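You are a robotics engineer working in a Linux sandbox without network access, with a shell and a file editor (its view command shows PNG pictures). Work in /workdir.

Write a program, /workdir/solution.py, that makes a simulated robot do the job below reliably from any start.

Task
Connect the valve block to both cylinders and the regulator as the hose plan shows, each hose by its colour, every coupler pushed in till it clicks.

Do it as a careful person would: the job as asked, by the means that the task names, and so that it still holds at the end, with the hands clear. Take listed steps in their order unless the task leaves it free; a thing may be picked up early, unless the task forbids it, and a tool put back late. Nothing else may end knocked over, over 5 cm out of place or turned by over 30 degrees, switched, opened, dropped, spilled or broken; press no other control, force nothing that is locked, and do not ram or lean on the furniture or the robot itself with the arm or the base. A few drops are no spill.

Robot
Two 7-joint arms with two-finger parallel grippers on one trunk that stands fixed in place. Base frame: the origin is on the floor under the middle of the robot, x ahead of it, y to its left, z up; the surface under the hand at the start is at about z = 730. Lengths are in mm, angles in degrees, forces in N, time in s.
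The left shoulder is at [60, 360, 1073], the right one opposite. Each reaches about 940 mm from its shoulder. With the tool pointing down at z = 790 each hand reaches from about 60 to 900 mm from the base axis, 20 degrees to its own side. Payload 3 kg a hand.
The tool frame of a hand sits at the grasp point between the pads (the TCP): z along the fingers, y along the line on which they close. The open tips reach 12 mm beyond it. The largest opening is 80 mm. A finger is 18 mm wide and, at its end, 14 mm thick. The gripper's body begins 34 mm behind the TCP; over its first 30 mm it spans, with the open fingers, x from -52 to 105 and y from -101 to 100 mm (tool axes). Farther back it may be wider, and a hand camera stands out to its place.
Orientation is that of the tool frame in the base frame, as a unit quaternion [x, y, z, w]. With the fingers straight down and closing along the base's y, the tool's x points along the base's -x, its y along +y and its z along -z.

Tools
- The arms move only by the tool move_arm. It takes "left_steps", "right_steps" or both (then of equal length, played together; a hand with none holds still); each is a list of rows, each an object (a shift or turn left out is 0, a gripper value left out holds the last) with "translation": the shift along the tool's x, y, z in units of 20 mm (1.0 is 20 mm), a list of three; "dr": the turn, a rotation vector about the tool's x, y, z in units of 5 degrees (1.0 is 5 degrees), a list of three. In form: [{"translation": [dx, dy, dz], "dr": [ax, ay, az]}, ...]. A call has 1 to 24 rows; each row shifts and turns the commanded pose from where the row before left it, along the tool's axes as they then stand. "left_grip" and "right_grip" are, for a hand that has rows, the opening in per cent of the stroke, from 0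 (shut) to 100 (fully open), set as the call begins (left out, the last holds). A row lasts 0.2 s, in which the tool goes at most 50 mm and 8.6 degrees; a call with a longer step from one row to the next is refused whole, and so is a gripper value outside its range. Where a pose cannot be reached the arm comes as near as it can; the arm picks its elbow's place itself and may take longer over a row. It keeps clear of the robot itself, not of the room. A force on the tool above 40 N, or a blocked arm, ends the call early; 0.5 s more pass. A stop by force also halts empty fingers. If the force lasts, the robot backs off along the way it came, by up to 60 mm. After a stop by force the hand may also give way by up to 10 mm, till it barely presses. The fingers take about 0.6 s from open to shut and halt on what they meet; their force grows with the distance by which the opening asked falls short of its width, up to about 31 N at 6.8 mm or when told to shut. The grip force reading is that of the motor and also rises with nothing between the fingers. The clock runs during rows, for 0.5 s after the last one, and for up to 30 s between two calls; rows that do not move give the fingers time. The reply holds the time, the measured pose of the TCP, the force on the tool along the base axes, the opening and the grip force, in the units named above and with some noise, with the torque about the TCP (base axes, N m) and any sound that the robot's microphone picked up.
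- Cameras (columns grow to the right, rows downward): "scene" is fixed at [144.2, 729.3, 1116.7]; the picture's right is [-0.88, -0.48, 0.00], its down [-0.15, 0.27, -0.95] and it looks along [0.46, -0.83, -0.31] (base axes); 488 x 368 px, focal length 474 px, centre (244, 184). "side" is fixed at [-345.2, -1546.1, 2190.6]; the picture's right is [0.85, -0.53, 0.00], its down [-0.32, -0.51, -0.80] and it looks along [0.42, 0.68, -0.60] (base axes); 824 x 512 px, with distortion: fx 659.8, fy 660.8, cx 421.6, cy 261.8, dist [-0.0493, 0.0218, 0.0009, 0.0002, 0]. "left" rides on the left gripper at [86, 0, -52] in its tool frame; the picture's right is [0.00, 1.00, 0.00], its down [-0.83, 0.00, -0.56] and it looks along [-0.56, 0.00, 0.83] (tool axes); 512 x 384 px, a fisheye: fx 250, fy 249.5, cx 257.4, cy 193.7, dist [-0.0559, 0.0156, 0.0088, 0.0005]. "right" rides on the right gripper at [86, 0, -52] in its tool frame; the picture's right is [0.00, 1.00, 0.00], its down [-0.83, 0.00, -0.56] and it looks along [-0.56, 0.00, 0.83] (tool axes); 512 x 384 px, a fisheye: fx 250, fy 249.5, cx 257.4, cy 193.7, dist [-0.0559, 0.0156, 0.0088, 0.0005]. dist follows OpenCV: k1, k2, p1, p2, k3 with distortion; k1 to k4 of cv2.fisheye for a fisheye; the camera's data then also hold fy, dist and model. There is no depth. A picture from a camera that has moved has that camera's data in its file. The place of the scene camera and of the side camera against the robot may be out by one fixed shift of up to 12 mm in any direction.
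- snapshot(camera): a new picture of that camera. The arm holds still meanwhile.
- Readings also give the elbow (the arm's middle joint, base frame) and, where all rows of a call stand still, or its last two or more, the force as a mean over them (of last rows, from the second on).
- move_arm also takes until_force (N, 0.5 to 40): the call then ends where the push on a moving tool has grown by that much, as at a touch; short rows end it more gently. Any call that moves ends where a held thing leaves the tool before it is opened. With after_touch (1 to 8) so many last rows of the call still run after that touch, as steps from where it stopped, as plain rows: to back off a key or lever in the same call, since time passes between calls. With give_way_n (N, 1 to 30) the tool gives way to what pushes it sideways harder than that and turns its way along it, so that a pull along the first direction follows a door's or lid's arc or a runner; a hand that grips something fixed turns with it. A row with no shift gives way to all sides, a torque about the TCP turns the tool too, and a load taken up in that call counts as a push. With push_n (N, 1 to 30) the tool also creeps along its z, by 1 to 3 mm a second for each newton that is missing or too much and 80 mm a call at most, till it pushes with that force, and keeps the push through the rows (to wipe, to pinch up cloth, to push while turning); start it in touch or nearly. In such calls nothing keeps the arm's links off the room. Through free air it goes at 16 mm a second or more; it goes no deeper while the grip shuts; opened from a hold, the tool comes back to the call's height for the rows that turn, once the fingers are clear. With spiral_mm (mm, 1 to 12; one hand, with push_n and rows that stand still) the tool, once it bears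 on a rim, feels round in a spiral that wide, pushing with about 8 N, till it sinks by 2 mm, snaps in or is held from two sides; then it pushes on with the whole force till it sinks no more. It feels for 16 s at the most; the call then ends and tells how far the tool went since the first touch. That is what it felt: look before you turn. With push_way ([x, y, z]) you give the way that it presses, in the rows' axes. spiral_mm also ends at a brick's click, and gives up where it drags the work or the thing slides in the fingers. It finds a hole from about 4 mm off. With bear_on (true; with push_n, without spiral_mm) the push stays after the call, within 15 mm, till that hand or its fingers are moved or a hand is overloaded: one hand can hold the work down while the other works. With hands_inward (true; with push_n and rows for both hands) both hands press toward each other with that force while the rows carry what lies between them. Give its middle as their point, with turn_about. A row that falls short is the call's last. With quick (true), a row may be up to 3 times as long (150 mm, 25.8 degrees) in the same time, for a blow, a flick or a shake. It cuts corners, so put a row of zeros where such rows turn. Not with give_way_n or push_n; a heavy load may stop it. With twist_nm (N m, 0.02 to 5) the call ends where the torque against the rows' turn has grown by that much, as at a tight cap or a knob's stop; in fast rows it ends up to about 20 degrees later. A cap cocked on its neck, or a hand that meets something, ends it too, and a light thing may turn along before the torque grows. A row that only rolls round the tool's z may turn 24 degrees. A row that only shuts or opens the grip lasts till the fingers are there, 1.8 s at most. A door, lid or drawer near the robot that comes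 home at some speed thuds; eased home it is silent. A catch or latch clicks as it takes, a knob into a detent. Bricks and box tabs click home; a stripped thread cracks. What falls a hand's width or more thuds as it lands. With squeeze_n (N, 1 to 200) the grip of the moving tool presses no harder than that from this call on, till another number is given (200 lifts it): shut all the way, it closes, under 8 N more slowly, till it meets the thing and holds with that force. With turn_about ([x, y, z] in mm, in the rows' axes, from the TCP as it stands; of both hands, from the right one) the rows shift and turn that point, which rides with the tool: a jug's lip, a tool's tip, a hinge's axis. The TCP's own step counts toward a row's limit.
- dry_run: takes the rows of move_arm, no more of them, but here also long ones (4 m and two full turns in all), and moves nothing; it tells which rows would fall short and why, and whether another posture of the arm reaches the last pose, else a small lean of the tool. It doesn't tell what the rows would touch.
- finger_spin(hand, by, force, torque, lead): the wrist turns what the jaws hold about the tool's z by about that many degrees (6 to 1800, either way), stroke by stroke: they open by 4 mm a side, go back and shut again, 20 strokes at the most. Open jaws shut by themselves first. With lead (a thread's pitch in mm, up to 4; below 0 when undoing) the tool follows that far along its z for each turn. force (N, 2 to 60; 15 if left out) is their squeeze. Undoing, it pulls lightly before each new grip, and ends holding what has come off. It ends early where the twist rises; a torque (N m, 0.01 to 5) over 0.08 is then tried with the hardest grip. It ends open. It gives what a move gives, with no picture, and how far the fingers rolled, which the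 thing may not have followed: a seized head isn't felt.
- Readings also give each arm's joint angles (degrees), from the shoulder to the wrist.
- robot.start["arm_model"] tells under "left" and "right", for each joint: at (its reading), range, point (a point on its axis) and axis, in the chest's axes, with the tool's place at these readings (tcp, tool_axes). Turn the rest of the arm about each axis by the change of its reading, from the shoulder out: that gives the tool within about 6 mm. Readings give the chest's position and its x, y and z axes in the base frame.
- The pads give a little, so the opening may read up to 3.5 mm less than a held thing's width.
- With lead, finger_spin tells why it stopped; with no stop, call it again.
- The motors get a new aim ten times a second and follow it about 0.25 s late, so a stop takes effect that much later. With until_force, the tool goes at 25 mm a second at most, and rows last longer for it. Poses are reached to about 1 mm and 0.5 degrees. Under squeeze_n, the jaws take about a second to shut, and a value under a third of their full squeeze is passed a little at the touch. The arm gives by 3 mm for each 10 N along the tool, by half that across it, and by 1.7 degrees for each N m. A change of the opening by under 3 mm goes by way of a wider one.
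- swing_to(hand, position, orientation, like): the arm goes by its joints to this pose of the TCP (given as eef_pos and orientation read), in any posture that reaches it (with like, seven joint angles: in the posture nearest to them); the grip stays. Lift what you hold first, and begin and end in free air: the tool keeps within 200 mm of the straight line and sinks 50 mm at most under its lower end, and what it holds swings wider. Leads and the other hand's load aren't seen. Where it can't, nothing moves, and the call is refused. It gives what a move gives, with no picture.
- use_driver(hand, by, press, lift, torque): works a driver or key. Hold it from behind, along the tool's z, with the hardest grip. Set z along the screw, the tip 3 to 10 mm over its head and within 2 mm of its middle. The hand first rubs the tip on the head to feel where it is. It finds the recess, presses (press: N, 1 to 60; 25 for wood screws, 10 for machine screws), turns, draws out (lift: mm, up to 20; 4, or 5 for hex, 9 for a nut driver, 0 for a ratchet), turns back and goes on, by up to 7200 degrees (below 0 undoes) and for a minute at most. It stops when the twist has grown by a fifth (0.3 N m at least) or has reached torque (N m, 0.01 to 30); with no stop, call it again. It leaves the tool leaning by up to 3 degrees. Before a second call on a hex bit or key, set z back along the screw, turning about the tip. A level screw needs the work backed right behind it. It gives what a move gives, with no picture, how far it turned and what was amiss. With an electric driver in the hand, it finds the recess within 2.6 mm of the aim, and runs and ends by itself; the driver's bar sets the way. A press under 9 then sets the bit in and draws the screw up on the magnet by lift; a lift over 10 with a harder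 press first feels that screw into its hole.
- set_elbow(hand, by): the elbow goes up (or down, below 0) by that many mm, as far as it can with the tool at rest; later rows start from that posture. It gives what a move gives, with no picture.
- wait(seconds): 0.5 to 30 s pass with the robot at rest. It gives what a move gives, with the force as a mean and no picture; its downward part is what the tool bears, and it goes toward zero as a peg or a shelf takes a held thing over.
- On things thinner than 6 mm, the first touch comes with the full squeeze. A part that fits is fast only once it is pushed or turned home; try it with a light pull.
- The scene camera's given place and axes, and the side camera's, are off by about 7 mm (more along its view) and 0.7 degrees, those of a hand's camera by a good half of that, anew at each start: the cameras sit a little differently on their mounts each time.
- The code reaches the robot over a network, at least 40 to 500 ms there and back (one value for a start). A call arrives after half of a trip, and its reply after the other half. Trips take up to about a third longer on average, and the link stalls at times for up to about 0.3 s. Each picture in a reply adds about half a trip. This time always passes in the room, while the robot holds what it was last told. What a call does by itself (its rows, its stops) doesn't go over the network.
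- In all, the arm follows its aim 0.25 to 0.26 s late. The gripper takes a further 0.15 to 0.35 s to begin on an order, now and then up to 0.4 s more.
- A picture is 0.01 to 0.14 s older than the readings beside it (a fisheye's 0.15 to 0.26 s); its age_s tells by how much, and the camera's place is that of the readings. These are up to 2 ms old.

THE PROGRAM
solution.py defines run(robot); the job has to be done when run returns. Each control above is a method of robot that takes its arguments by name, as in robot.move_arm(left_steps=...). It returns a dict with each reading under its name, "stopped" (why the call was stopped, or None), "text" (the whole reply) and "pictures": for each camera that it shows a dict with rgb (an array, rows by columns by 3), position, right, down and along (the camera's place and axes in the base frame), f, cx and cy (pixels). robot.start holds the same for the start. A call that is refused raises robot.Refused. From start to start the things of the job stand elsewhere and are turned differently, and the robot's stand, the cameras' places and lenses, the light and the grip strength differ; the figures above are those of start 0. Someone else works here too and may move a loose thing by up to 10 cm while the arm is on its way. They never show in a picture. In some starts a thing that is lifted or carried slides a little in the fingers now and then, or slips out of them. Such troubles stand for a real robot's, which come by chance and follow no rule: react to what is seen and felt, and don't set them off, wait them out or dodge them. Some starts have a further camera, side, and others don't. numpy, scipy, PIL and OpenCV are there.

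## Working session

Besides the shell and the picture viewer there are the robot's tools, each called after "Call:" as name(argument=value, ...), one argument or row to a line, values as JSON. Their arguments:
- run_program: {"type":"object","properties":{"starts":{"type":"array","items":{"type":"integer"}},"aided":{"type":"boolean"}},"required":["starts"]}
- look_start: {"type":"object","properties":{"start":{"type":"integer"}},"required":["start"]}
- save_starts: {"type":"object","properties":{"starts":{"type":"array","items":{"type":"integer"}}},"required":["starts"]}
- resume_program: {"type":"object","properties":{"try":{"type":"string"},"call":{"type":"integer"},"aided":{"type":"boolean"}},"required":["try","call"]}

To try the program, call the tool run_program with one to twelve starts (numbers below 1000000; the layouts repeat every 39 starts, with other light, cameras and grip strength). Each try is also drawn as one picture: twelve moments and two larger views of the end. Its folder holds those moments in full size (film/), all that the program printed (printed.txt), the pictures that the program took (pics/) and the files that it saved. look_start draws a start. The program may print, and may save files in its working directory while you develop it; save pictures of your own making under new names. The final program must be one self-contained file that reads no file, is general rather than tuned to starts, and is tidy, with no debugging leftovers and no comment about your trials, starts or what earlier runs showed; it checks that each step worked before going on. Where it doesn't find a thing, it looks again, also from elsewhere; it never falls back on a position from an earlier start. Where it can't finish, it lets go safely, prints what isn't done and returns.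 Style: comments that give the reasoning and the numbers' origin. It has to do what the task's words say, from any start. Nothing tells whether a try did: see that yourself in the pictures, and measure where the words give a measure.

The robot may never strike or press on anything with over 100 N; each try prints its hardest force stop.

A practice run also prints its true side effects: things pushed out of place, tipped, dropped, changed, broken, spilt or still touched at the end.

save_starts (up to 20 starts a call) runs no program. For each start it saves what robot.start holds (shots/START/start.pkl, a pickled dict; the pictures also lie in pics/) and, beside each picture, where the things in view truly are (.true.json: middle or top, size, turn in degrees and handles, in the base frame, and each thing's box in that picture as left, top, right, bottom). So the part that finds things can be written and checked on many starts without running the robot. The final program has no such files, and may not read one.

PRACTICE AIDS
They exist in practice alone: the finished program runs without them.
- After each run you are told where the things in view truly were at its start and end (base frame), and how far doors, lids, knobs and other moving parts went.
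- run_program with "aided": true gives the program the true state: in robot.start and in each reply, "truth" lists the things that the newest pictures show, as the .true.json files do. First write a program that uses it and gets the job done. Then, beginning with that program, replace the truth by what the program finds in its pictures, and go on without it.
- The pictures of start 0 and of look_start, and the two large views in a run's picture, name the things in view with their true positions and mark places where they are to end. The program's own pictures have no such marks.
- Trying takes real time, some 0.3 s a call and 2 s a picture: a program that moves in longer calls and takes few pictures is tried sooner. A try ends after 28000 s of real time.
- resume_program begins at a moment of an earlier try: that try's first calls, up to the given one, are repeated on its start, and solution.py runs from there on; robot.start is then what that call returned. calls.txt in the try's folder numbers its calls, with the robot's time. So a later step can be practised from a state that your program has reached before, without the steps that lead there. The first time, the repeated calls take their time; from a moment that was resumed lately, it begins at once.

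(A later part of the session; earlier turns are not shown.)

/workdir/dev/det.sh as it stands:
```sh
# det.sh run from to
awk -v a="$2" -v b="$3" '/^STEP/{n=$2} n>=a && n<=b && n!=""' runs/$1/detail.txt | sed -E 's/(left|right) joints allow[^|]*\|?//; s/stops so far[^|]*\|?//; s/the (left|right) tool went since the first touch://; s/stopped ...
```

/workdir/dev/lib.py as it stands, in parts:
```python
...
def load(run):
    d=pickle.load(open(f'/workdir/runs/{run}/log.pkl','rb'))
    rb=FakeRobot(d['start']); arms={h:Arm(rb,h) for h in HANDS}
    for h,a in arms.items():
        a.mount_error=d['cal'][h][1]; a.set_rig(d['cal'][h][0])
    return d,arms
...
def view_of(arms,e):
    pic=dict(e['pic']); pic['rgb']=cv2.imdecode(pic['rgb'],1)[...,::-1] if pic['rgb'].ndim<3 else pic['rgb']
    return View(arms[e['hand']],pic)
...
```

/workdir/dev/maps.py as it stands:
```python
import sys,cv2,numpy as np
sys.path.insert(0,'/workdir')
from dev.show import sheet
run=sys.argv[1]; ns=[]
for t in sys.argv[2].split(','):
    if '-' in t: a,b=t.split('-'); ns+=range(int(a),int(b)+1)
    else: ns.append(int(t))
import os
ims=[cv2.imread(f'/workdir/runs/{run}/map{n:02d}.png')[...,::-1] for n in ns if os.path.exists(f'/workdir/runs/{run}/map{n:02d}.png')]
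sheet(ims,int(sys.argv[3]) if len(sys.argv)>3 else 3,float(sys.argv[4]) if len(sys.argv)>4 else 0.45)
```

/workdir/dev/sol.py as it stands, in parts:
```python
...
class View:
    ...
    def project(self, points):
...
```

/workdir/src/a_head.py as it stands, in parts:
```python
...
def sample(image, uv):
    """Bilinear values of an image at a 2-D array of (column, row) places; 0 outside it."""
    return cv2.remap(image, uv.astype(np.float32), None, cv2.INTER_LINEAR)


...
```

View /workdir/view/a.png

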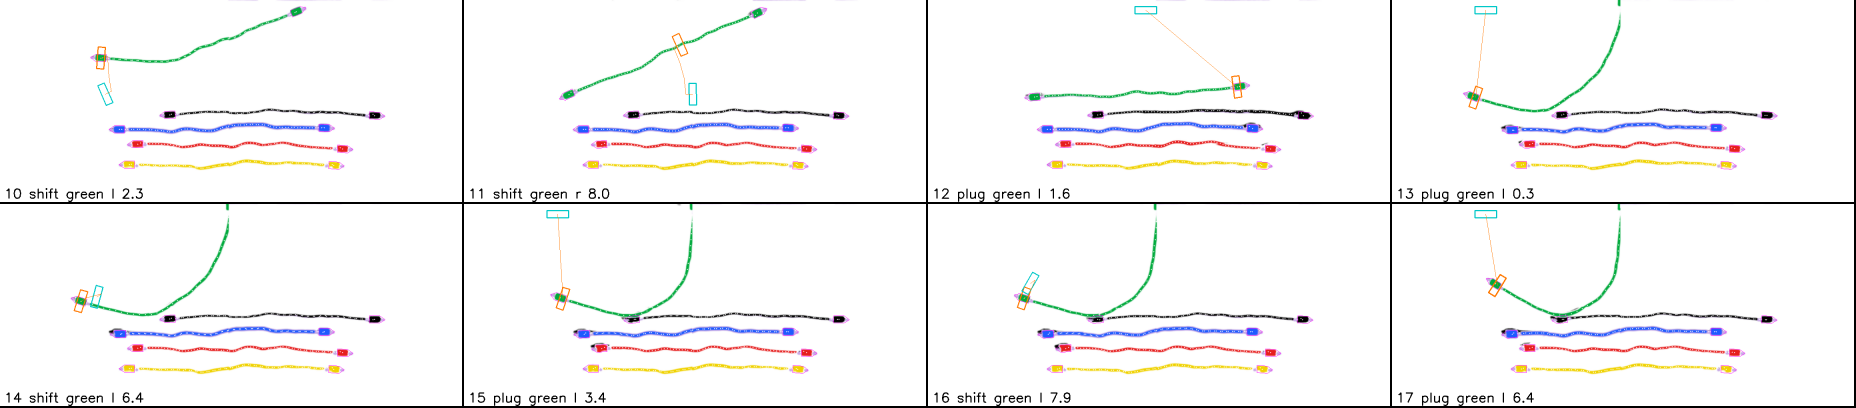

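```bash
cd /workdir && python - <<'EOF'
import re, glob, collections
rows=[]
for f in sorted(glob.glob('runs/01[789]_*/detail.txt')):
    step=None
    for l in open(f):
        if l.startswith('STEP'): step=l.split()[1:5]
        m=re.match(r'\s+[\d.]+ ([lr]) 4 \{\} 0 \[([^\]]*)\].* w ([\d.]+) ',l)
        if m and step: rows.append((f[5:-11],step,float(m[3]),m[2].split(',')[2]))
for kind in ('plug','shift'):
    c=collections.Counter(round(r[2]*2)/2 for r in rows if r[1][1]==kind)
    print(kind, sorted(c.items()))
print([ (r[0],' '.join(r[1]),r[2],r[3]) for r in rows if r[0]!='019_start17' and (8<r[2]<14.8 or r[2]>16.4)])
print([(' '.join(r[1][:3]),r[2]) for r in rows if r[0]=='019_start17' and r[1][2]=='green'])
EOF
bash dev/det.sh 019_start24 12 12 200 | head -14
python - <<'EOF'
import sys; sys.path.insert(0,'/workdir')
from dev.lib import *
out=[]
for run,ns in (('019_start17',(10,12,13,15,17,27)),('019_start24',(11,12))):
    d,arms=load(run)
    steps={int(l.split()[1]):eval(l[l.index('['):l.index(']')+1]) for l in open(f'/workdir/runs/{run}/detail.txt') if l.startswith('STEP')}
    for n in ns:
        es=[e for e in d['log'] if e['n']==n and e['pose'][4]<-15 and e['pose'][2]<170]
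        v=view_of(arms,es[-1]); p=steps[n]
        g=np.arange(-45,45,0.25); X,Y=np.meshgrid(g,g,indexing='ij')
        im=sample(v.rgb,v.project(np.stack([p[0]-X,p[1]-Y,0*X+8],-1))).astype(np.uint8)
        cv2.putText(im,f'{run[4:]} {n}',(5,20),0,0.7,(0,0,0),2); out.append(im)
cv2.imwrite('/workdir/view/a.png',np.vstack([np.hstack(out[:4]),np.hstack(out[4:])])[...,::-1])
EOF
```

```text
plug [(13.5, 3), (14.0, 22), (14.5, 4), (15.0, 4), (15.5, 105), (16.0, 149), (16.5, 1)]
shift [(0.0, 5), (4.5, 7), (5.0, 77), (5.5, 26), (6.0, 1), (7.0, 1), (11.5, 1), (13.5, 3), (14.0, 22), (14.5, 2), (15.0, 3), (15.5, 133), (16.0, 56), (19.0, 1), (21.5, 1), (23.0, 1)]
[('017_start21', '19 plug red left', 14.5, ' 14.2'), ('017_start37', '0 shift yellow right', 21.3, ' 12.6'), ('017_start40', '13 shift green left', 11.4, ' 12.3'), ('017_start49', '0 shift yellow right', 23.0, ' 12.8'), ('017_start49', '17 plug red left', 14.7, ' 49.1'), ('018_start8', '24 shift black right', 14.1, ' 12.8'), ('018_start8', '34 plug black right', 13.8, ' 14.2'), ('018_start8', '35 plug black right', 14.4, ' 15.0'), ('019_start15', '11 shift green left', 19.0, ' 13.0')]
[('10 shift green', 15.5), ('11 shift green', 5.3), ('12 plug green', 15.7), ('13 plug green', 14.0), ('14 shift green', 13.8), ('15 plug green', 14.0), ('16 shift green', 14.0), ('17 plug green', 14.0), ('18 shift green', 13.9), ('19 plug green', 14.1), ('20 shift green', 13.8), ('21 plug green', 14.0), ('22 shift green', 14.1), ('23 plug green', 14.1), ('24 shift green', 13.9), ('27 plug green', 14.3), ('28 shift green', 13.7), ('29 plug green', 14.0), ('30 shift green', 14.1), ('31 plug green', 13.7), ('32 shift green', 14.0), ('33 plug green', 14.1), ('34 shift green', 13.6), ('35 plug green', 13.8), ('36 shift green', 14.4), ('37 shift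 green', 14.0), ('38 plug green', 13.9), ('39 shift green', 14.0), ('41 plug green', 14.0), ('42 shift green', 14.2), ('43 plug green', 14.0), ('44 shift green', 14.1), ('45 plug green', 13.9), ('46 shift green', 13.9), ('48 plug green', 13.7), ('49 shift green', 13.6), ('50 plug green', 14.1), ('51 shift green', 14.0), ('52 plug green', 13.6), ('53 shift green', 14.1), ('54 plug green', 14.0), ('55 shift green', 14.1), ('56 plug green', 14.2), ('57 shift green', 14.2), ('58 shift green', 13.9), ('59 plug green', 13.8), ('60 shift green', 13.9), ('61 shift green', 14.0), ('63 plug green', 14.1), ('64 shift green', 14.4), ('65 plug green', 14.0), ('66 shift green', 13.9), ('67 shift green', 5.1), ('69 plug green', 14.1)]
STEP 12 plug green left 4 [-237, -67, 14, -87, 15, 0] [-20, 0, 52, 0, 15, 0]
619.1 l 16 26.0 [-236.8, -67.3, 125.2, -86.9, 15.2, 0.1] F [0.5, -0.2, 0.5] w 26.4 j [14, 29, 31, 123, -10, 21, -37] 
620.7 l 5 [-236.7, -68.0, 41.5, -86.7, 15.2, 0.1] F [0.3, -1.1, -0.3] w 26.4 j [21, 40, 23, 120, -15, 13, -35] 
621.5 l 1 [-236.5, -67.0, 42.7, -86.7, 15.2, 0.1] F [-0.5, 0.0, -1.2] w 26.4 j [20, 40, 23, 120, -15, 13, -35] 
622.4 l 1 [-237.5, -66.7, 41.5, -86.7, 15.2, 0.1] F [-0.8, -0.1, -0.1] w 26.4 j [21, 40, 23, 120, -15, 12, -35] 
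624.0 l 5 {'until_force': 5} [-237.4, -66.6, 16.8, -86.7, 15.2, 0.1] F [-0.3, -0.1, -0.3] w 26.4 j [22, 43, 21, 119, -16, 10, -34] 
625.1 l 2 {'until_force': 3} [-237.1, -66.2, 15.9, -86.7, 15.2, 0.1] F [0.1, -0.2, -0.4] w 26.4 j [22, 44, 21, 118, -16, 10, -34] 
626.9 l 4 0 [-237.1, -66.2, 16.1, -87.1, 15.3, 0.1] F [0.1, -0.1, 0.3] w 15.6 j [22, 44, 21, 118, -16, 10, -35] 
631.4 l 19 [-49.6, -0.5, 79.9, 0.2, 15.2, -0.1] F [0.0, 0.0, -0.5] w 13.6 j [41, 44, -9, 98, -5, 26, 40] 
633.8 l 8 {'until_force': 6} [-38.2, 0.1, 53.5, 0.3, 15.1, -0.2] F [-0.2, 0.1, -0.2] w 13.6 j [40, 49, -9, 94, -5, 25, 40] 
637.7 l 3 {'push_n': 20, 'spiral_mm': 7} [-20.0, -0.6, 55.9, 0.2, 13.1, 0.4] F [-7.8, 0.5, 1.3] w 13.6 j [38, 51, -7, 88, -4, 30, 37]   [11.0, -0.1, 1.2] | heard: snap | stop3 it sank and bears again,
639.4 l 3 22 [-20.0, -0.7, 55.9, 0.2, 13.1, 0.4] F [-0.3, -0.0, 0.0] w 21.7 j [38, 51, -7, 88, -4, 30, 37] 
640.8 l 3 [-19.5, -0.8, 80.4, 0.2, 13.1, 0.4] F [-0.8, -0.1, 0.4] w 21.7 j [38, 48, -7, 89, -4, 32, 37] 
642.0 l 3 [-20.7, -0.1, 148.7, 0.2, 13.1, 0.4] F [-0.0, -0.5, -0.7] w 21.7 j [38, 41, -8, 91, -4, 38, 36] 
```

View /workdir/view/a.png

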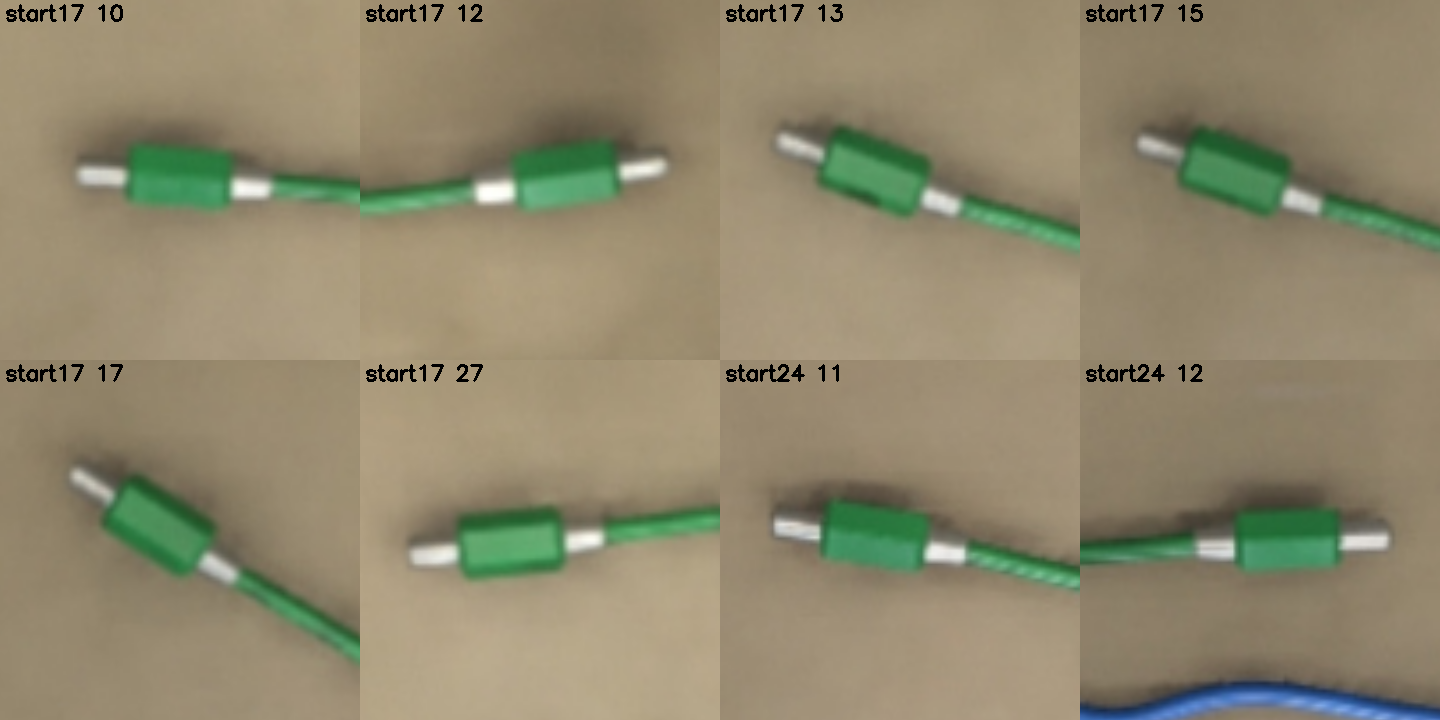

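```bash
cd /workdir && for r in 15 17 27; do echo "== $r"; for n in $(grep -n "passed its limit" runs/019_start$r/detail.txt | cut -d: -f1); do head -$n runs/019_start$r/detail.txt | grep STEP | tail -1; sed -n $((n-3)),$((n+1))p runs/019_start$r/detail.txt | sed -E 's/(left|right) joints allow[^|]*\|?//; s/stops so far[^|]*\|?//' | cut -c1-200; done; done; echo; bash dev/det.sh 019_start25 19 21 210 | grep -v "plan (" | grep -v -- "-20.\|-19.[5-9]"; bash dev/det.sh 019_start26 14 14 210 | head -12;  bash dev/det.sh 019_start27 8 8 210 | head -8; grep -c "out of reach" runs/019*/detail.txt | tr '\n' ' '; python dev/maps.py 019_start25 17-24 4 0.4; cp view/a.png view/b.png; python dev/maps.py 019_start27 6-13 4 0.4; python -c "
import cv2,numpy as np
cv2.imwrite('view/a.png',np.vstack([cv2.imread('view/b.png'),cv2.imread('view/a.png')]))"
```

```text
== 15
STEP 11 shift green left None [-142, 230, 12, -101, 0, 0] [-230, 244, 12, -90, 0, 0]
     567.8 l 1 {} None [-141.7, 229.3, 42.3, -101.1, -0.2, 0.3] F [-0.9, -0.8, 1.1] w 26.0 j [28, 31, -6, 126, 7, 23, -84] 
     569.6 l 6 {'until_force': 5} None [-140.8, 229.3, 16.7, -101.1, -0.1, 0.2] F [0.8, 0.3, 0.2] w 26.0 j [27, 35, -5, 125, 8, 20, -85] 
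     571.0 l 4 {'until_force': 3} None [-140.8, 229.4, 13.0, -101.1, -0.2, 0.3] F [-0.5, 0.8, 0.3] w 26.0 j [27, 36, -5, 125, 8, 20, -85] 
     572.0 l 4 {} 0 [-142.3, 228.9, 13.0, -101.1, -0.2, 0.1] F [-1.3, 0.5, 2.7] w 19.0 j [27, 35, -5, 125, 8, 20, -85]   stopped in row 1 (left hand): the force on the tool passed its limit at 40 N (t
     573.2 l 3 {} 25.0 [-142.4, 228.9, 12.5, -101.1, -0.3, 0.1] F [-0.0, -0.0, -0.1] w 25.2 j [27, 36, -5, 125, 8, 20, -85]  
== 17
STEP 12 plug green left 4 [-212, -228, 14, -82, 15, 0] [-20, 0, 52, 0, 15, 0]
     567.7 l 15 {} 26.0 [-212.0, -226.3, 124.5, -81.9, 14.4, -0.3] F [-0.1, 0.2, -0.4] w 25.6 j [30, 49, 28, 88, -21, 36, -19] 
     569.2 l 5 {} None [-213.2, -226.6, 39.5, -82.1, 14.7, -0.1] F [-0.3, -0.5, 0.6] w 25.6 j [33, 58, 24, 85, -23, 30, -19] 
     570.0 l 1 {} None [-212.0, -227.2, 41.3, -82.2, 14.6, -0.2] F [0.2, -0.5, -0.4] w 25.6 j [33, 58, 24, 84, -23, 30, -19] 
     572.1 l 6 {'until_force': 5} None [-211.8, -227.2, 14.5, -82.2, 14.6, -0.1] F [-0.2, 0.4, -0.4] w 25.6 j [34, 61, 23, 82, -23, 28, -19]   stopped in row 6 (left hand): the force on the tool passe
     572.9 l 1 {'until_force': 5} None [-210.8, -226.6, 17.5, -82.1, 14.7, -0.1] F [-0.3, 0.4, 0.1] w 25.6 j [34, 61, 23, 83, -23, 29, -19]  
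STEP 60 shift green left None [-198, 294, 12, 56, 0, 0] [-227, 302, 12, 75, 0, 0]
     2509.8 l 10 {} 26.0 [-197.9, 292.7, 124.1, 56.0, -0.1, 0.1] F [0.9, 0.4, -0.1] w 26.3 j [20, 9, -9, 145, 4, 26, 64]  
     2511.4 l 5 {} None [-198.3, 293.1, 42.2, 55.9, -0.2, -0.0] F [-0.3, 0.6, -0.4] w 26.3 j [17, 23, -5, 143, 9, 14, 60]  
     2513.2 l 6 {'until_force': 5} None [-197.5, 292.0, 15.8, 55.9, -0.2, -0.0] F [-0.5, 0.1, -0.3] w 26.3 j [16, 28, -4, 141, 10, 11, 60]  
     2514.8 l 3 {'until_force': 3} None [-198.2, 292.5, 12.3, 55.9, -0.2, -0.0] F [0.7, -0.4, -1.2] w 26.3 j [16, 28, -4, 141, 10, 11, 59]   stopped in row 3 (left hand): the force on the tool passed 
     2516.6 l 4 {} 0 [-198.2, 292.4, 12.2, 55.9, -0.2, -0.0] F [-0.3, 0.3, 0.2] w 13.9 j [16, 28, -4, 141, 10, 11, 59]  
== 27
STEP 8 shift red left None [-90, 140, 12, -113, 0, 0] [-275, 199, 12, -90, 0, 0]
STEP 8 shift red left None [-90, 140, 12, -113, 0, 0] [-275, 199, 12, -90, 0, 0]
     502.5 r 17 {} None [-367.7, -480.2, 371.2, 0.1, 0.1, 0.1] F [-0.7, -0.7, -0.7] w 21.4 j [-19, -35, -19, 146, -11, 68, -30] 
     507.6 l 18 {} 18.0 [-91.3, 141.0, 124.4, -112.2, 0.1, 0.1] F [-0.1, 0.1, -0.2] w 17.6 j [18, 35, 15, 104, -12, 43, -74] 
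     509.6 l 5 {} None [-89.3, 141.3, 46.4, -112.3, 0.1, 0.3] F [-0.4, -0.4, 0.2] w 17.6 j [19, 44, 13, 101, -15, 36, -72]   stopped in row 5 (left hand): the force on the tool passed its limit at 40 
     511.9 l 3 {} 23.6 [-89.9, 140.4, 46.3, -112.3, 0.1, 0.1] F [0.0, -0.2, 0.2] w 23.7 j [19, 44, 13, 101, -15, 36, -72]  

STEP 19 shift black left [-367, -246, 12, -121, 0, 0] [-304, -236, 12, -90, 0, 0]
1029.0 r 11 [-369.9, -582.8, 369.0, 0.2, -0.1, 0.0] F [0.2, 0.5, 0.0] w 21.7 j [-14, -36, -23, 146, -14, 68, -28] 
1033.4 l 18 18.0 [-369.0, -246.4, 124.3, -121.5, 0.0, -0.2] F [0.0, 0.0, 0.3] w 18.8 j [38, 45, 33, 93, -30, 51, -39] 
1035.1 l 5 [-368.8, -248.7, 43.2, -121.5, 0.2, -0.1] F [-0.3, -1.0, 0.1] w 18.8 j [41, 54, 29, 90, -33, 45, -37] 
1036.1 l 1 [-367.7, -247.4, 41.6, -121.5, 0.1, -0.1] F [-0.3, 0.0, 0.4] w 18.8 j [41, 54, 29, 90, -33, 45, -37] 
1037.0 l 1 [-367.1, -245.8, 42.4, -121.5, 0.1, -0.1] F [-0.1, -0.3, -0.6] w 18.8 j [41, 53, 29, 91, -33, 45, -37] 
1039.3 l 6 {'until_force': 5} [-367.2, -244.8, 17.8, -121.5, 0.1, -0.1] F [0.3, -0.6, 1.3] w 18.2 j [42, 56, 28, 90, -34, 43, -37]  stop6 touch
1040.2 l 1 {'until_force': 5} [-366.9, -245.5, 17.6, -121.4, 0.1, -0.1] F [-1.2, 1.9, 4.8] w 18.1 j [42, 56, 28, 89, -34, 43, -37] 
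1041.5 l 5 {'until_force': 3} [-366.7, -245.6, 17.7, -121.4, 0.1, -0.1] F [-0.2, -0.1, 1.5] w 18.2 j [42, 56, 28, 89, -34, 43, -37]  stop2 touch
1043.0 l 3 24.2 [-366.8, -245.6, 17.7, -121.4, 0.1, -0.1] F [0.2, 0.2, 0.4] w 24.1 j [42, 56, 28, 89, -34, 43, -37] 
1044.4 l 3 [-367.2, -245.0, 42.7, -121.4, 0.1, -0.1] F [0.5, 0.3, 0.1] w 24.1 j [41, 53, 29, 91, -33, 45, -37] 
1046.1 l 4 [-366.7, -245.4, 150.1, -121.4, 0.1, -0.1] F [0.2, 0.2, 0.6] w 24.1 j [37, 42, 34, 93, -28, 53, -40] 
STEP 20 shift black left [-375, -281, 12, -115, 0, 0] [-319, -237, 12, -75, 0, 0]
1070.7 r 10 [-370.8, -581.4, 368.9, 0.1, -0.1, -0.2] F [0.4, 0.4, 0.9] w 21.7 j [-17, -36, -21, 146, -13, 68, -29] 
1074.8 l 17 18.0 [-374.0, -281.1, 125.7, -115.6, -0.2, 0.1] F [0.0, 0.6, -0.6] w 18.5 j [43, 49, 32, 84, -30, 55, -32] 
1076.6 l 5 [-374.4, -280.2, 41.1, -115.4, 0.0, 0.3] F [-0.1, 0.2, 0.0] w 18.5 j [44, 58, 29, 82, -34, 49, -30] 
1078.5 l 6 {'until_force': 5} [-374.5, -281.3, 15.7, -115.4, 0.0, 0.3] F [-0.1, -0.9, 1.0] w 18.5 j [46, 61, 28, 80, -34, 47, -30] 
1079.9 l 3 {'until_force': 3} [-374.9, -280.8, 12.6, -115.4, 0.0, 0.3] F [-0.3, 0.5, 0.5] w 18.5 j [46, 61, 28, 80, -35, 47, -30] 
1081.6 l 4 0 [-375.0, -280.8, 12.7, -115.4, 0.0, 0.3] F [-0.1, -0.2, -0.2] w 4.7 j [46, 61, 28, 80, -35, 47, -30] 
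1084.4 l 10 [-306.9, -229.9, 82.4, -75.6, -0.0, 0.0] F [1.1, 0.3, -0.5] w 4.7 j [41, 49, 24, 89, -24, 47, -1] 
1085.7 l 3 [-319.2, -237.9, 41.1, -75.1, -0.0, 0.0] F [-0.6, -0.6, 0.3] w 4.7 j [43, 53, 22, 87, -26, 44, 1] 
1087.7 l 6 {'until_force': 5} [-318.0, -237.2, 14.3, -75.1, -0.0, 0.0] F [0.2, -0.9, 0.4] w 4.7 j [44, 56, 21, 86, -26, 43, 1] 
1089.4 l 3 22 [-318.1, -237.1, 14.3, -75.1, -0.0, 0.0] F [-0.3, -0.0, -0.1] w 22.0 j [44, 56, 21, 86, -26, 43, 1] 
1090.8 l 3 [-317.7, -237.2, 39.7, -75.1, -0.0, 0.0] F [-0.3, 0.3, 0.6] w 22.0 j [43, 54, 22, 87, -26, 44, 1] 
1092.3 l 4 [-317.3, -235.8, 150.9, -75.1, -0.0, 0.0] F [0.1, 0.2, -0.1] w 22.0 j [41, 42, 26, 90, -21, 53, -1] 
STEP 21 shift black right [-373, -264, 12, 71, 0, 0] [-290, -333, 12, 75, 0, 0]
1116.2 r 12 18.0 [-374.3, -265.2, 123.6, 71.1, -0.1, -0.1] F [0.5, -0.4, 0.2] w 17.2 j [57, -21, -56, 174, -45, 25, -26] 
1117.6 r 5 [-373.1, -265.9, 81.6, 71.1, -0.1, -0.1] F [0.5, 0.1, 0.3] w 17.2 j [86, -4, -80, 174, -31, 8, -35] right hand out of reach, approached as far as the arm can: row 3 (row 3: joint 4 at its end (1 is a
1119.2 r 3 23.2 [-373.3, -265.9, 81.5, 71.1, -0.1, -0.1] F [0.2, -0.1, -0.2] w 23.4 j [86, -4, -80, 174, -31, 8, -35] 
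1120.5 r 3 [-374.0, -265.8, 105.7, 71.1, -0.1, -0.2] F [0.1, 0.0, 0.4] w 23.4 j [67, -16, -67, 173, -49, 20, -23] 
1121.7 r 2 [-375.1, -266.4, 149.7, 71.1, -0.1, -0.1] F [0.0, 0.0, -0.7] w 23.4 j [58, -33, -58, 173, -51, 37, -22] 
STEP 14 shift red right [-280, -150, 12, 80, 0, 0] [-236, -79, 12, 105, 0, 0]
736.0 r 13 18.0 [-280.6, -153.1, 124.6, 79.4, 0.1, 0.1] F [-0.3, -0.2, -0.3] w 18.2 j [-4, 4, 30, 154, -5, 23, -49] 
737.7 r 5 [-280.1, -153.9, 41.6, 79.4, -0.1, 0.1] F [-1.3, 1.0, 0.2] w 18.2 j [6, 20, 15, 150, -27, 12, -32] 
738.6 r 1 [-280.7, -151.3, 42.0, 79.4, -0.1, 0.1] F [-0.3, 0.3, -0.1] w 18.2 j [6, 21, 15, 150, -27, 12, -32] 
739.5 r 1 [-280.1, -149.9, 42.2, 79.4, -0.1, 0.1] F [-0.6, -0.4, 0.7] w 18.2 j [6, 21, 15, 150, -27, 12, -32] 
741.5 r 6 {'until_force': 5} [-280.5, -150.1, 16.0, 79.4, 0.1, 0.1] F [-0.4, -0.3, 0.8] w 18.2 j [9, 26, 11, 148, -34, 9, -27] 
743.1 r 3 {'until_force': 3} [-280.6, -149.4, 12.3, 79.4, -0.1, 0.1] F [-0.4, -0.9, -0.6] w 18.1 j [10, 26, 10, 147, -34, 8, -26]  stop3 touch
745.1 r 4 0 [-280.6, -149.4, 12.4, 79.4, -0.1, 0.1] F [-0.0, 0.0, 0.1] w 5.1 j [10, 26, 10, 147, -34, 8, -26] 
747.8 r 10 [-227.7, -66.4, 82.0, 104.9, -0.3, -0.2] F [-0.0, 0.2, 0.2] w 5.1 j [1, 24, 28, 135, -27, 26, -52] 
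749.1 r 3 [-236.0, -77.9, 42.3, 105.3, -0.1, 0.2] F [0.4, 0.2, 0.0] w 5.1 j [4, 29, 24, 136, -32, 21, -50] 
751.0 r 6 {'until_force': 5} [-235.7, -78.4, 14.3, 105.3, -0.1, 0.2] F [0.2, 0.1, 0.4] w 5.1 j [7, 33, 20, 134, -36, 18, -47] 
752.7 r 3 22 [-235.7, -78.6, 14.3, 105.3, -0.1, 0.2] F [-0.2, 0.1, 0.2] w 22.0 j [7, 33, 20, 134, -36, 18, -47] 
STEP 8 shift red left [-90, 140, 12, -113, 0, 0] [-275, 199, 12, -90, 0, 0]
502.5 r 17 [-367.7, -480.2, 371.2, 0.1, 0.1, 0.1] F [-0.7, -0.7, -0.7] w 21.4 j [-19, -35, -19, 146, -11, 68, -30] 
507.6 l 18 18.0 [-91.3, 141.0, 124.4, -112.2, 0.1, 0.1] F [-0.1, 0.1, -0.2] w 17.6 j [18, 35, 15, 104, -12, 43, -74] 
509.6 l 5 [-89.3, 141.3, 46.4, -112.3, 0.1, 0.3] F [-0.4, -0.4, 0.2] w 17.6 j [19, 44, 13, 101, -15, 36, -72]   stop5 the force on the tool passed its limit at 40 N (the readings are from after the stop)
511.9 l 3 23.6 [-89.9, 140.4, 46.3, -112.3, 0.1, 0.1] F [0.0, -0.2, 0.2] w 23.7 j [19, 44, 13, 101, -15, 36, -72]  
513.3 l 3 [-89.3, 139.8, 71.2, -112.3, 0.1, 0.1] F [0.5, 0.5, 0.1] w 23.7 j [19, 41, 14, 102, -14, 38, -72]  
514.8 l 3 [-88.5, 139.2, 149.6, -112.3, 0.1, 0.1] F [0.4, 0.3, -0.3] w 23.7 j [17, 33, 16, 103, -12, 46, -74]  
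519.4 l 19 [-79.6, 210.1, 259.0, -0.2, -20.2, -0.2] F [0.1, -0.4, 0.1] w 23.7 j [24, 30, -1, 85, 8, 83, 20]  
runs/019_start12/detail.txt:0 runs/019_start13/detail.txt:1 runs/019_start15/detail.txt:0 runs/019_start16/detail.txt:0 runs/019_start17/detail.txt:0 runs/019_start18/detail.txt:0 runs/019_start19/detail.txt:0 runs/019_start22/detail.txt:0 runs/019_start24/detail.txt:0 runs/019_start25/detail.txt:1 runs/019_start26/detail.txt:1 runs/019_start27/detail.txt:0 
```

View /workdir/view/a.png

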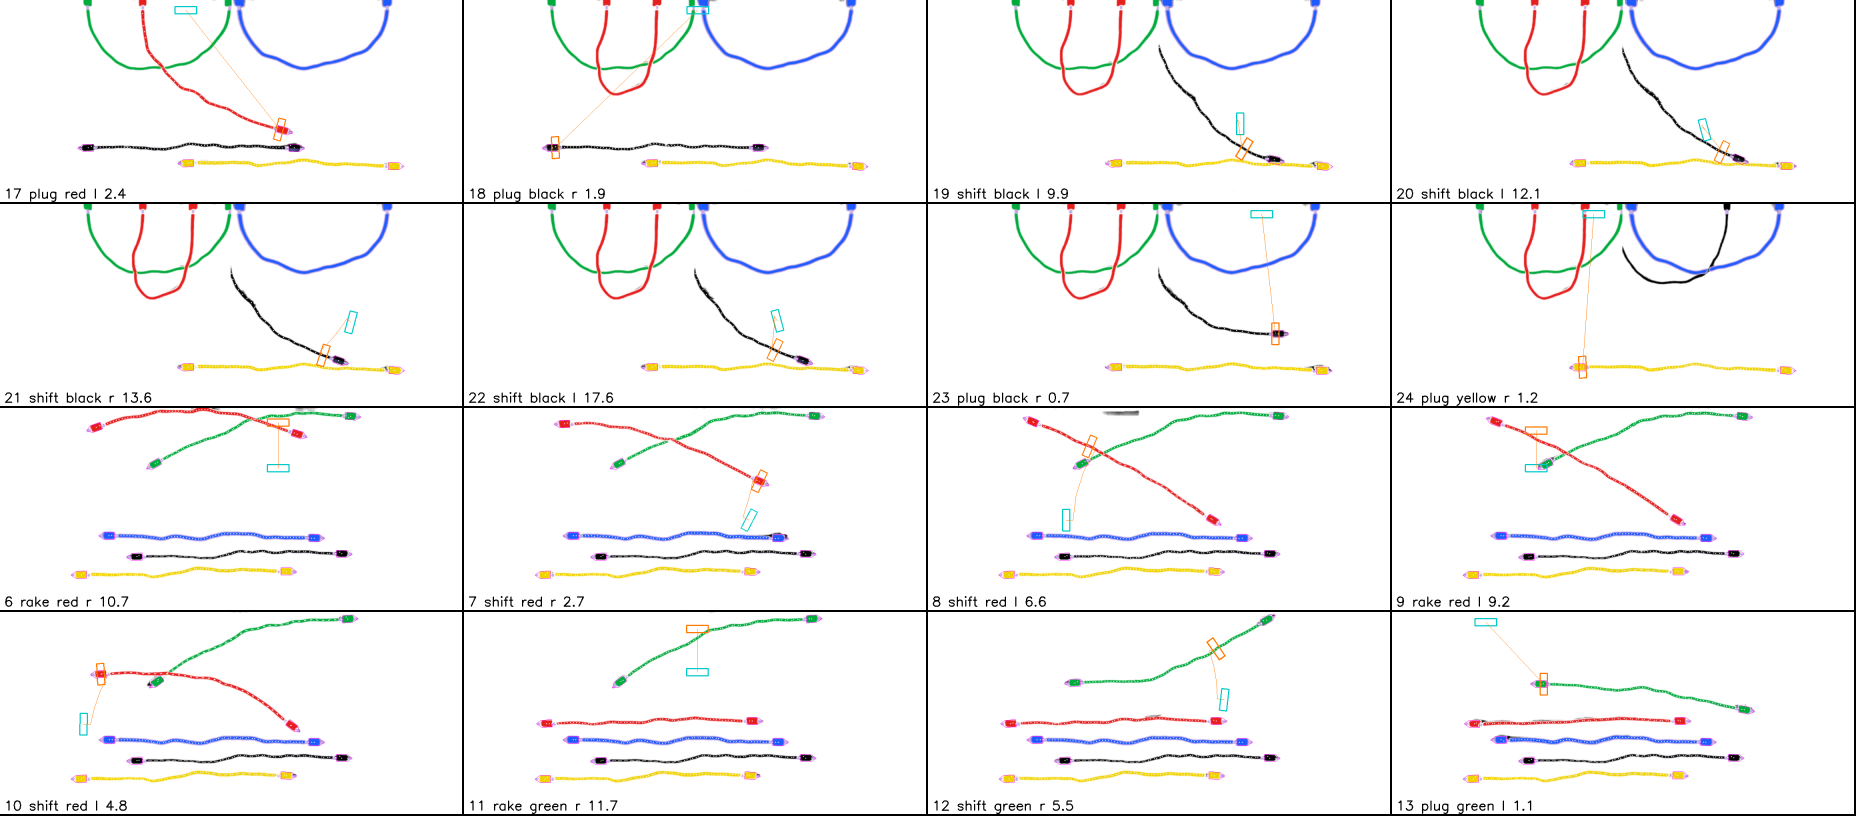

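```bash
cd /workdir && python - <<'EOF'
import re, glob, collections, numpy as np
rows=[]; first=[]
for f in sorted(glob.glob('runs/01[89]_*/detail.txt')):
    step=None
    for l in open(f):
        if l.startswith('STEP'):
            step=l.split()[1:5]; lean=eval(l[l.index('['):l.index(']')+1])[4]; z0=12.5*np.cos(np.radians(lean))+8*abs(np.sin(np.radians(lean))); got=False
        m=re.match(r"\s+[\d.]+ ([lr]) \d \{'until_force': 5\} None \[([^\]]*)\]",l)
        if m and step and not got: first.append(float(m[2].split(',')[2])-z0); got=True
        m=re.match(r'\s+[\d.]+ ([lr]) 4 \{\} 0 \[([^\]]*)\].* w ([\d.]+) ',l)
        if m and step and float(m[2].split(',')[2])<30: rows.append((step[1],float(m[3]),float(m[2].split(',')[2])-z0,f[5:-11],step[0]))
print('after first descent',np.percentile(first,[0,1,5,50,95,99]).round(1))
h=np.array([r[2] for r in rows]); print('at grip',np.percentile(h,[0,1,5,25,50,75,95,99]).round(1))
print('pinches ok',np.sort([round(r[2],1) for r in rows if 2.5<r[1]<8]))
print('empty',[(r[3],r[4],round(r[2],1)) for r in rows if r[1]<2.5])
EOF
grep -h "out of reach" runs/019*/detail.txt | sed -E 's/(left|right) joints allow[^|]*\|?//; s/(left|right) hand out of reach, approached as far as the arm can://; s/F \[[^]]*\]//' | cut -c1-230; bash dev/det.sh 019_start26 15 15 250 | head -14
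```

```text
after first descent [-0.4  0.4  1.4  3.1  4.9  6.2]
at grip [-0.3 -0.1  0.1  0.6  0.9  1.3  1.9  5.7]
pinches ok [-0.3 -0.2 -0.1  0.   0.   0.2  0.2  0.2  0.3  0.3  0.3  0.3  0.4  0.4
  0.4  0.5  0.6  0.6  0.6  0.6  0.6  0.6  0.7  0.7  0.7  0.7  0.7  0.7
  0.8  0.8  0.8  0.8  0.8  0.8  0.8  0.9  0.9  0.9  0.9  0.9  0.9  0.9
  1.   1.   1.   1.   1.   1.   1.   1.   1.   1.1  1.1  1.1  1.1  1.1
  1.1  1.1  1.2  1.2  1.3  1.3  1.3  1.4  1.4  1.4  1.4  1.5  1.5  1.5
  1.6  1.6  1.6  1.6  1.7  1.8  1.8  2.   2.1  2.2  2.6]
empty [('018_start4', '26', np.float64(1.0)), ('018_start8', '29', np.float64(1.0)), ('018_start8', '30', np.float64(-0.1)), ('018_start8', '32', np.float64(1.1))]
     86.2 l 4 {} None [-394.3, 270.3, 64.9, -74.2, -11.6, 0.3]  w 22.1 j [57, 2, -60, 173, -51, 12, -27]  row 2 (row 2: the arm would meet the robot's body; short by 15.0 mm and 0.0 degrees) |  stops so far: 1 | stopped in row 3 (
     1117.6 r 5 {} None [-373.1, -265.9, 81.6, 71.1, -0.1, -0.1]  w 17.2 j [86, -4, -80, 174, -31, 8, -35]  row 3 (row 3: joint 4 at its end (1 is at the shoulder); short by 7.0 mm and 0.0 degrees) | 
     233.8 r 4 {} None [-362.4, -286.8, 75.7, 89.8, 0.1, -0.2]  w 21.9 j [-43, 2, 50, 174, -15, 5, -69]  row 2 (row 2: joint 4 at its end (1 is at the shoulder); short by 17.0 mm and 0.0 degrees) | 
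STEP 15 shift red left [-189, 168, 12, 28, 0, 0] [-176, -19, 12, -90, 0, 0]
782.0 r 11 [-371.4, -579.9, 369.5, -0.0, -0.1, -0.1] F [0.7, -0.3, 0.0] w 22.0 j [-22, -35, -17, 147, -10, 68, -31] 
784.1 l 6 18.0 [-190.3, 167.1, 125.3, 28.0, -0.2, 0.1] F [-0.5, -0.6, 0.0] w 18.0 j [22, 15, 2, 136, -1, 29, 53] 
785.8 l 5 [-191.5, 166.7, 41.2, 28.0, -0.4, -0.0] F [0.4, 0.0, 0.9] w 18.0 j [23, 27, 2, 134, -2, 19, 54] 
786.7 l 1 [-189.4, 167.5, 42.4, 28.0, -0.4, -0.0] F [-0.2, 0.2, 0.3] w 18.0 j [23, 27, 2, 134, -2, 19, 54] 
788.6 l 6 {'until_force': 5} [-188.2, 167.0, 15.6, 28.0, -0.2, 0.1] F [-0.5, 0.3, 0.1] w 18.0 j [23, 32, 1, 133, -2, 16, 54] 
790.0 l 3 {'until_force': 3} [-188.4, 167.1, 12.5, 28.0, -0.4, -0.0] F [-0.1, 0.4, 0.1] w 18.0 j [23, 32, 1, 132, -2, 16, 54] 
791.9 l 4 0 [-188.4, 167.1, 12.5, 28.0, -0.4, -0.0] F [0.2, 0.2, -0.1] w 5.2 j [23, 32, 1, 132, -2, 16, 54] 
797.3 l 24 {'until_force': 8} [-183.4, 140.0, 81.0, 3.7, -0.2, -0.2] F [5.1, 1.8, -2.0] w 5.2 j [20, 23, 7, 132, -6, 25, 35]  stop23 touch
798.6 l 3 [-186.3, 139.7, 43.4, 3.2, -0.2, -0.2] F [0.6, 0.1, 0.0] w 5.2 j [21, 28, 6, 131, -7, 21, 35] 
800.5 l 6 {'until_force': 5} [-185.6, 139.5, 16.1, 3.3, -0.2, -0.2] F [2.3, 0.1, 1.4] w 5.2 j [21, 33, 5, 130, -7, 18, 36] 
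802.2 l 3 22 [-185.6, 139.5, 16.0, 2.8, -0.2, -0.2] F [0.4, 0.2, 0.2] w 22.3 j [21, 33, 5, 130, -8, 18, 35] 
803.5 l 3 [-185.3, 139.0, 41.0, 2.8, -0.3, -0.2] F [-0.2, 0.2, -0.5] w 22.3 j [21, 29, 6, 131, -7, 20, 35] 
805.1 l 4 [-184.5, 138.9, 149.3, 2.7, -0.2, -0.2] F [0.4, 0.4, -0.6] w 22.3 j [19, 14, 8, 133, -3, 34, 32] 
```

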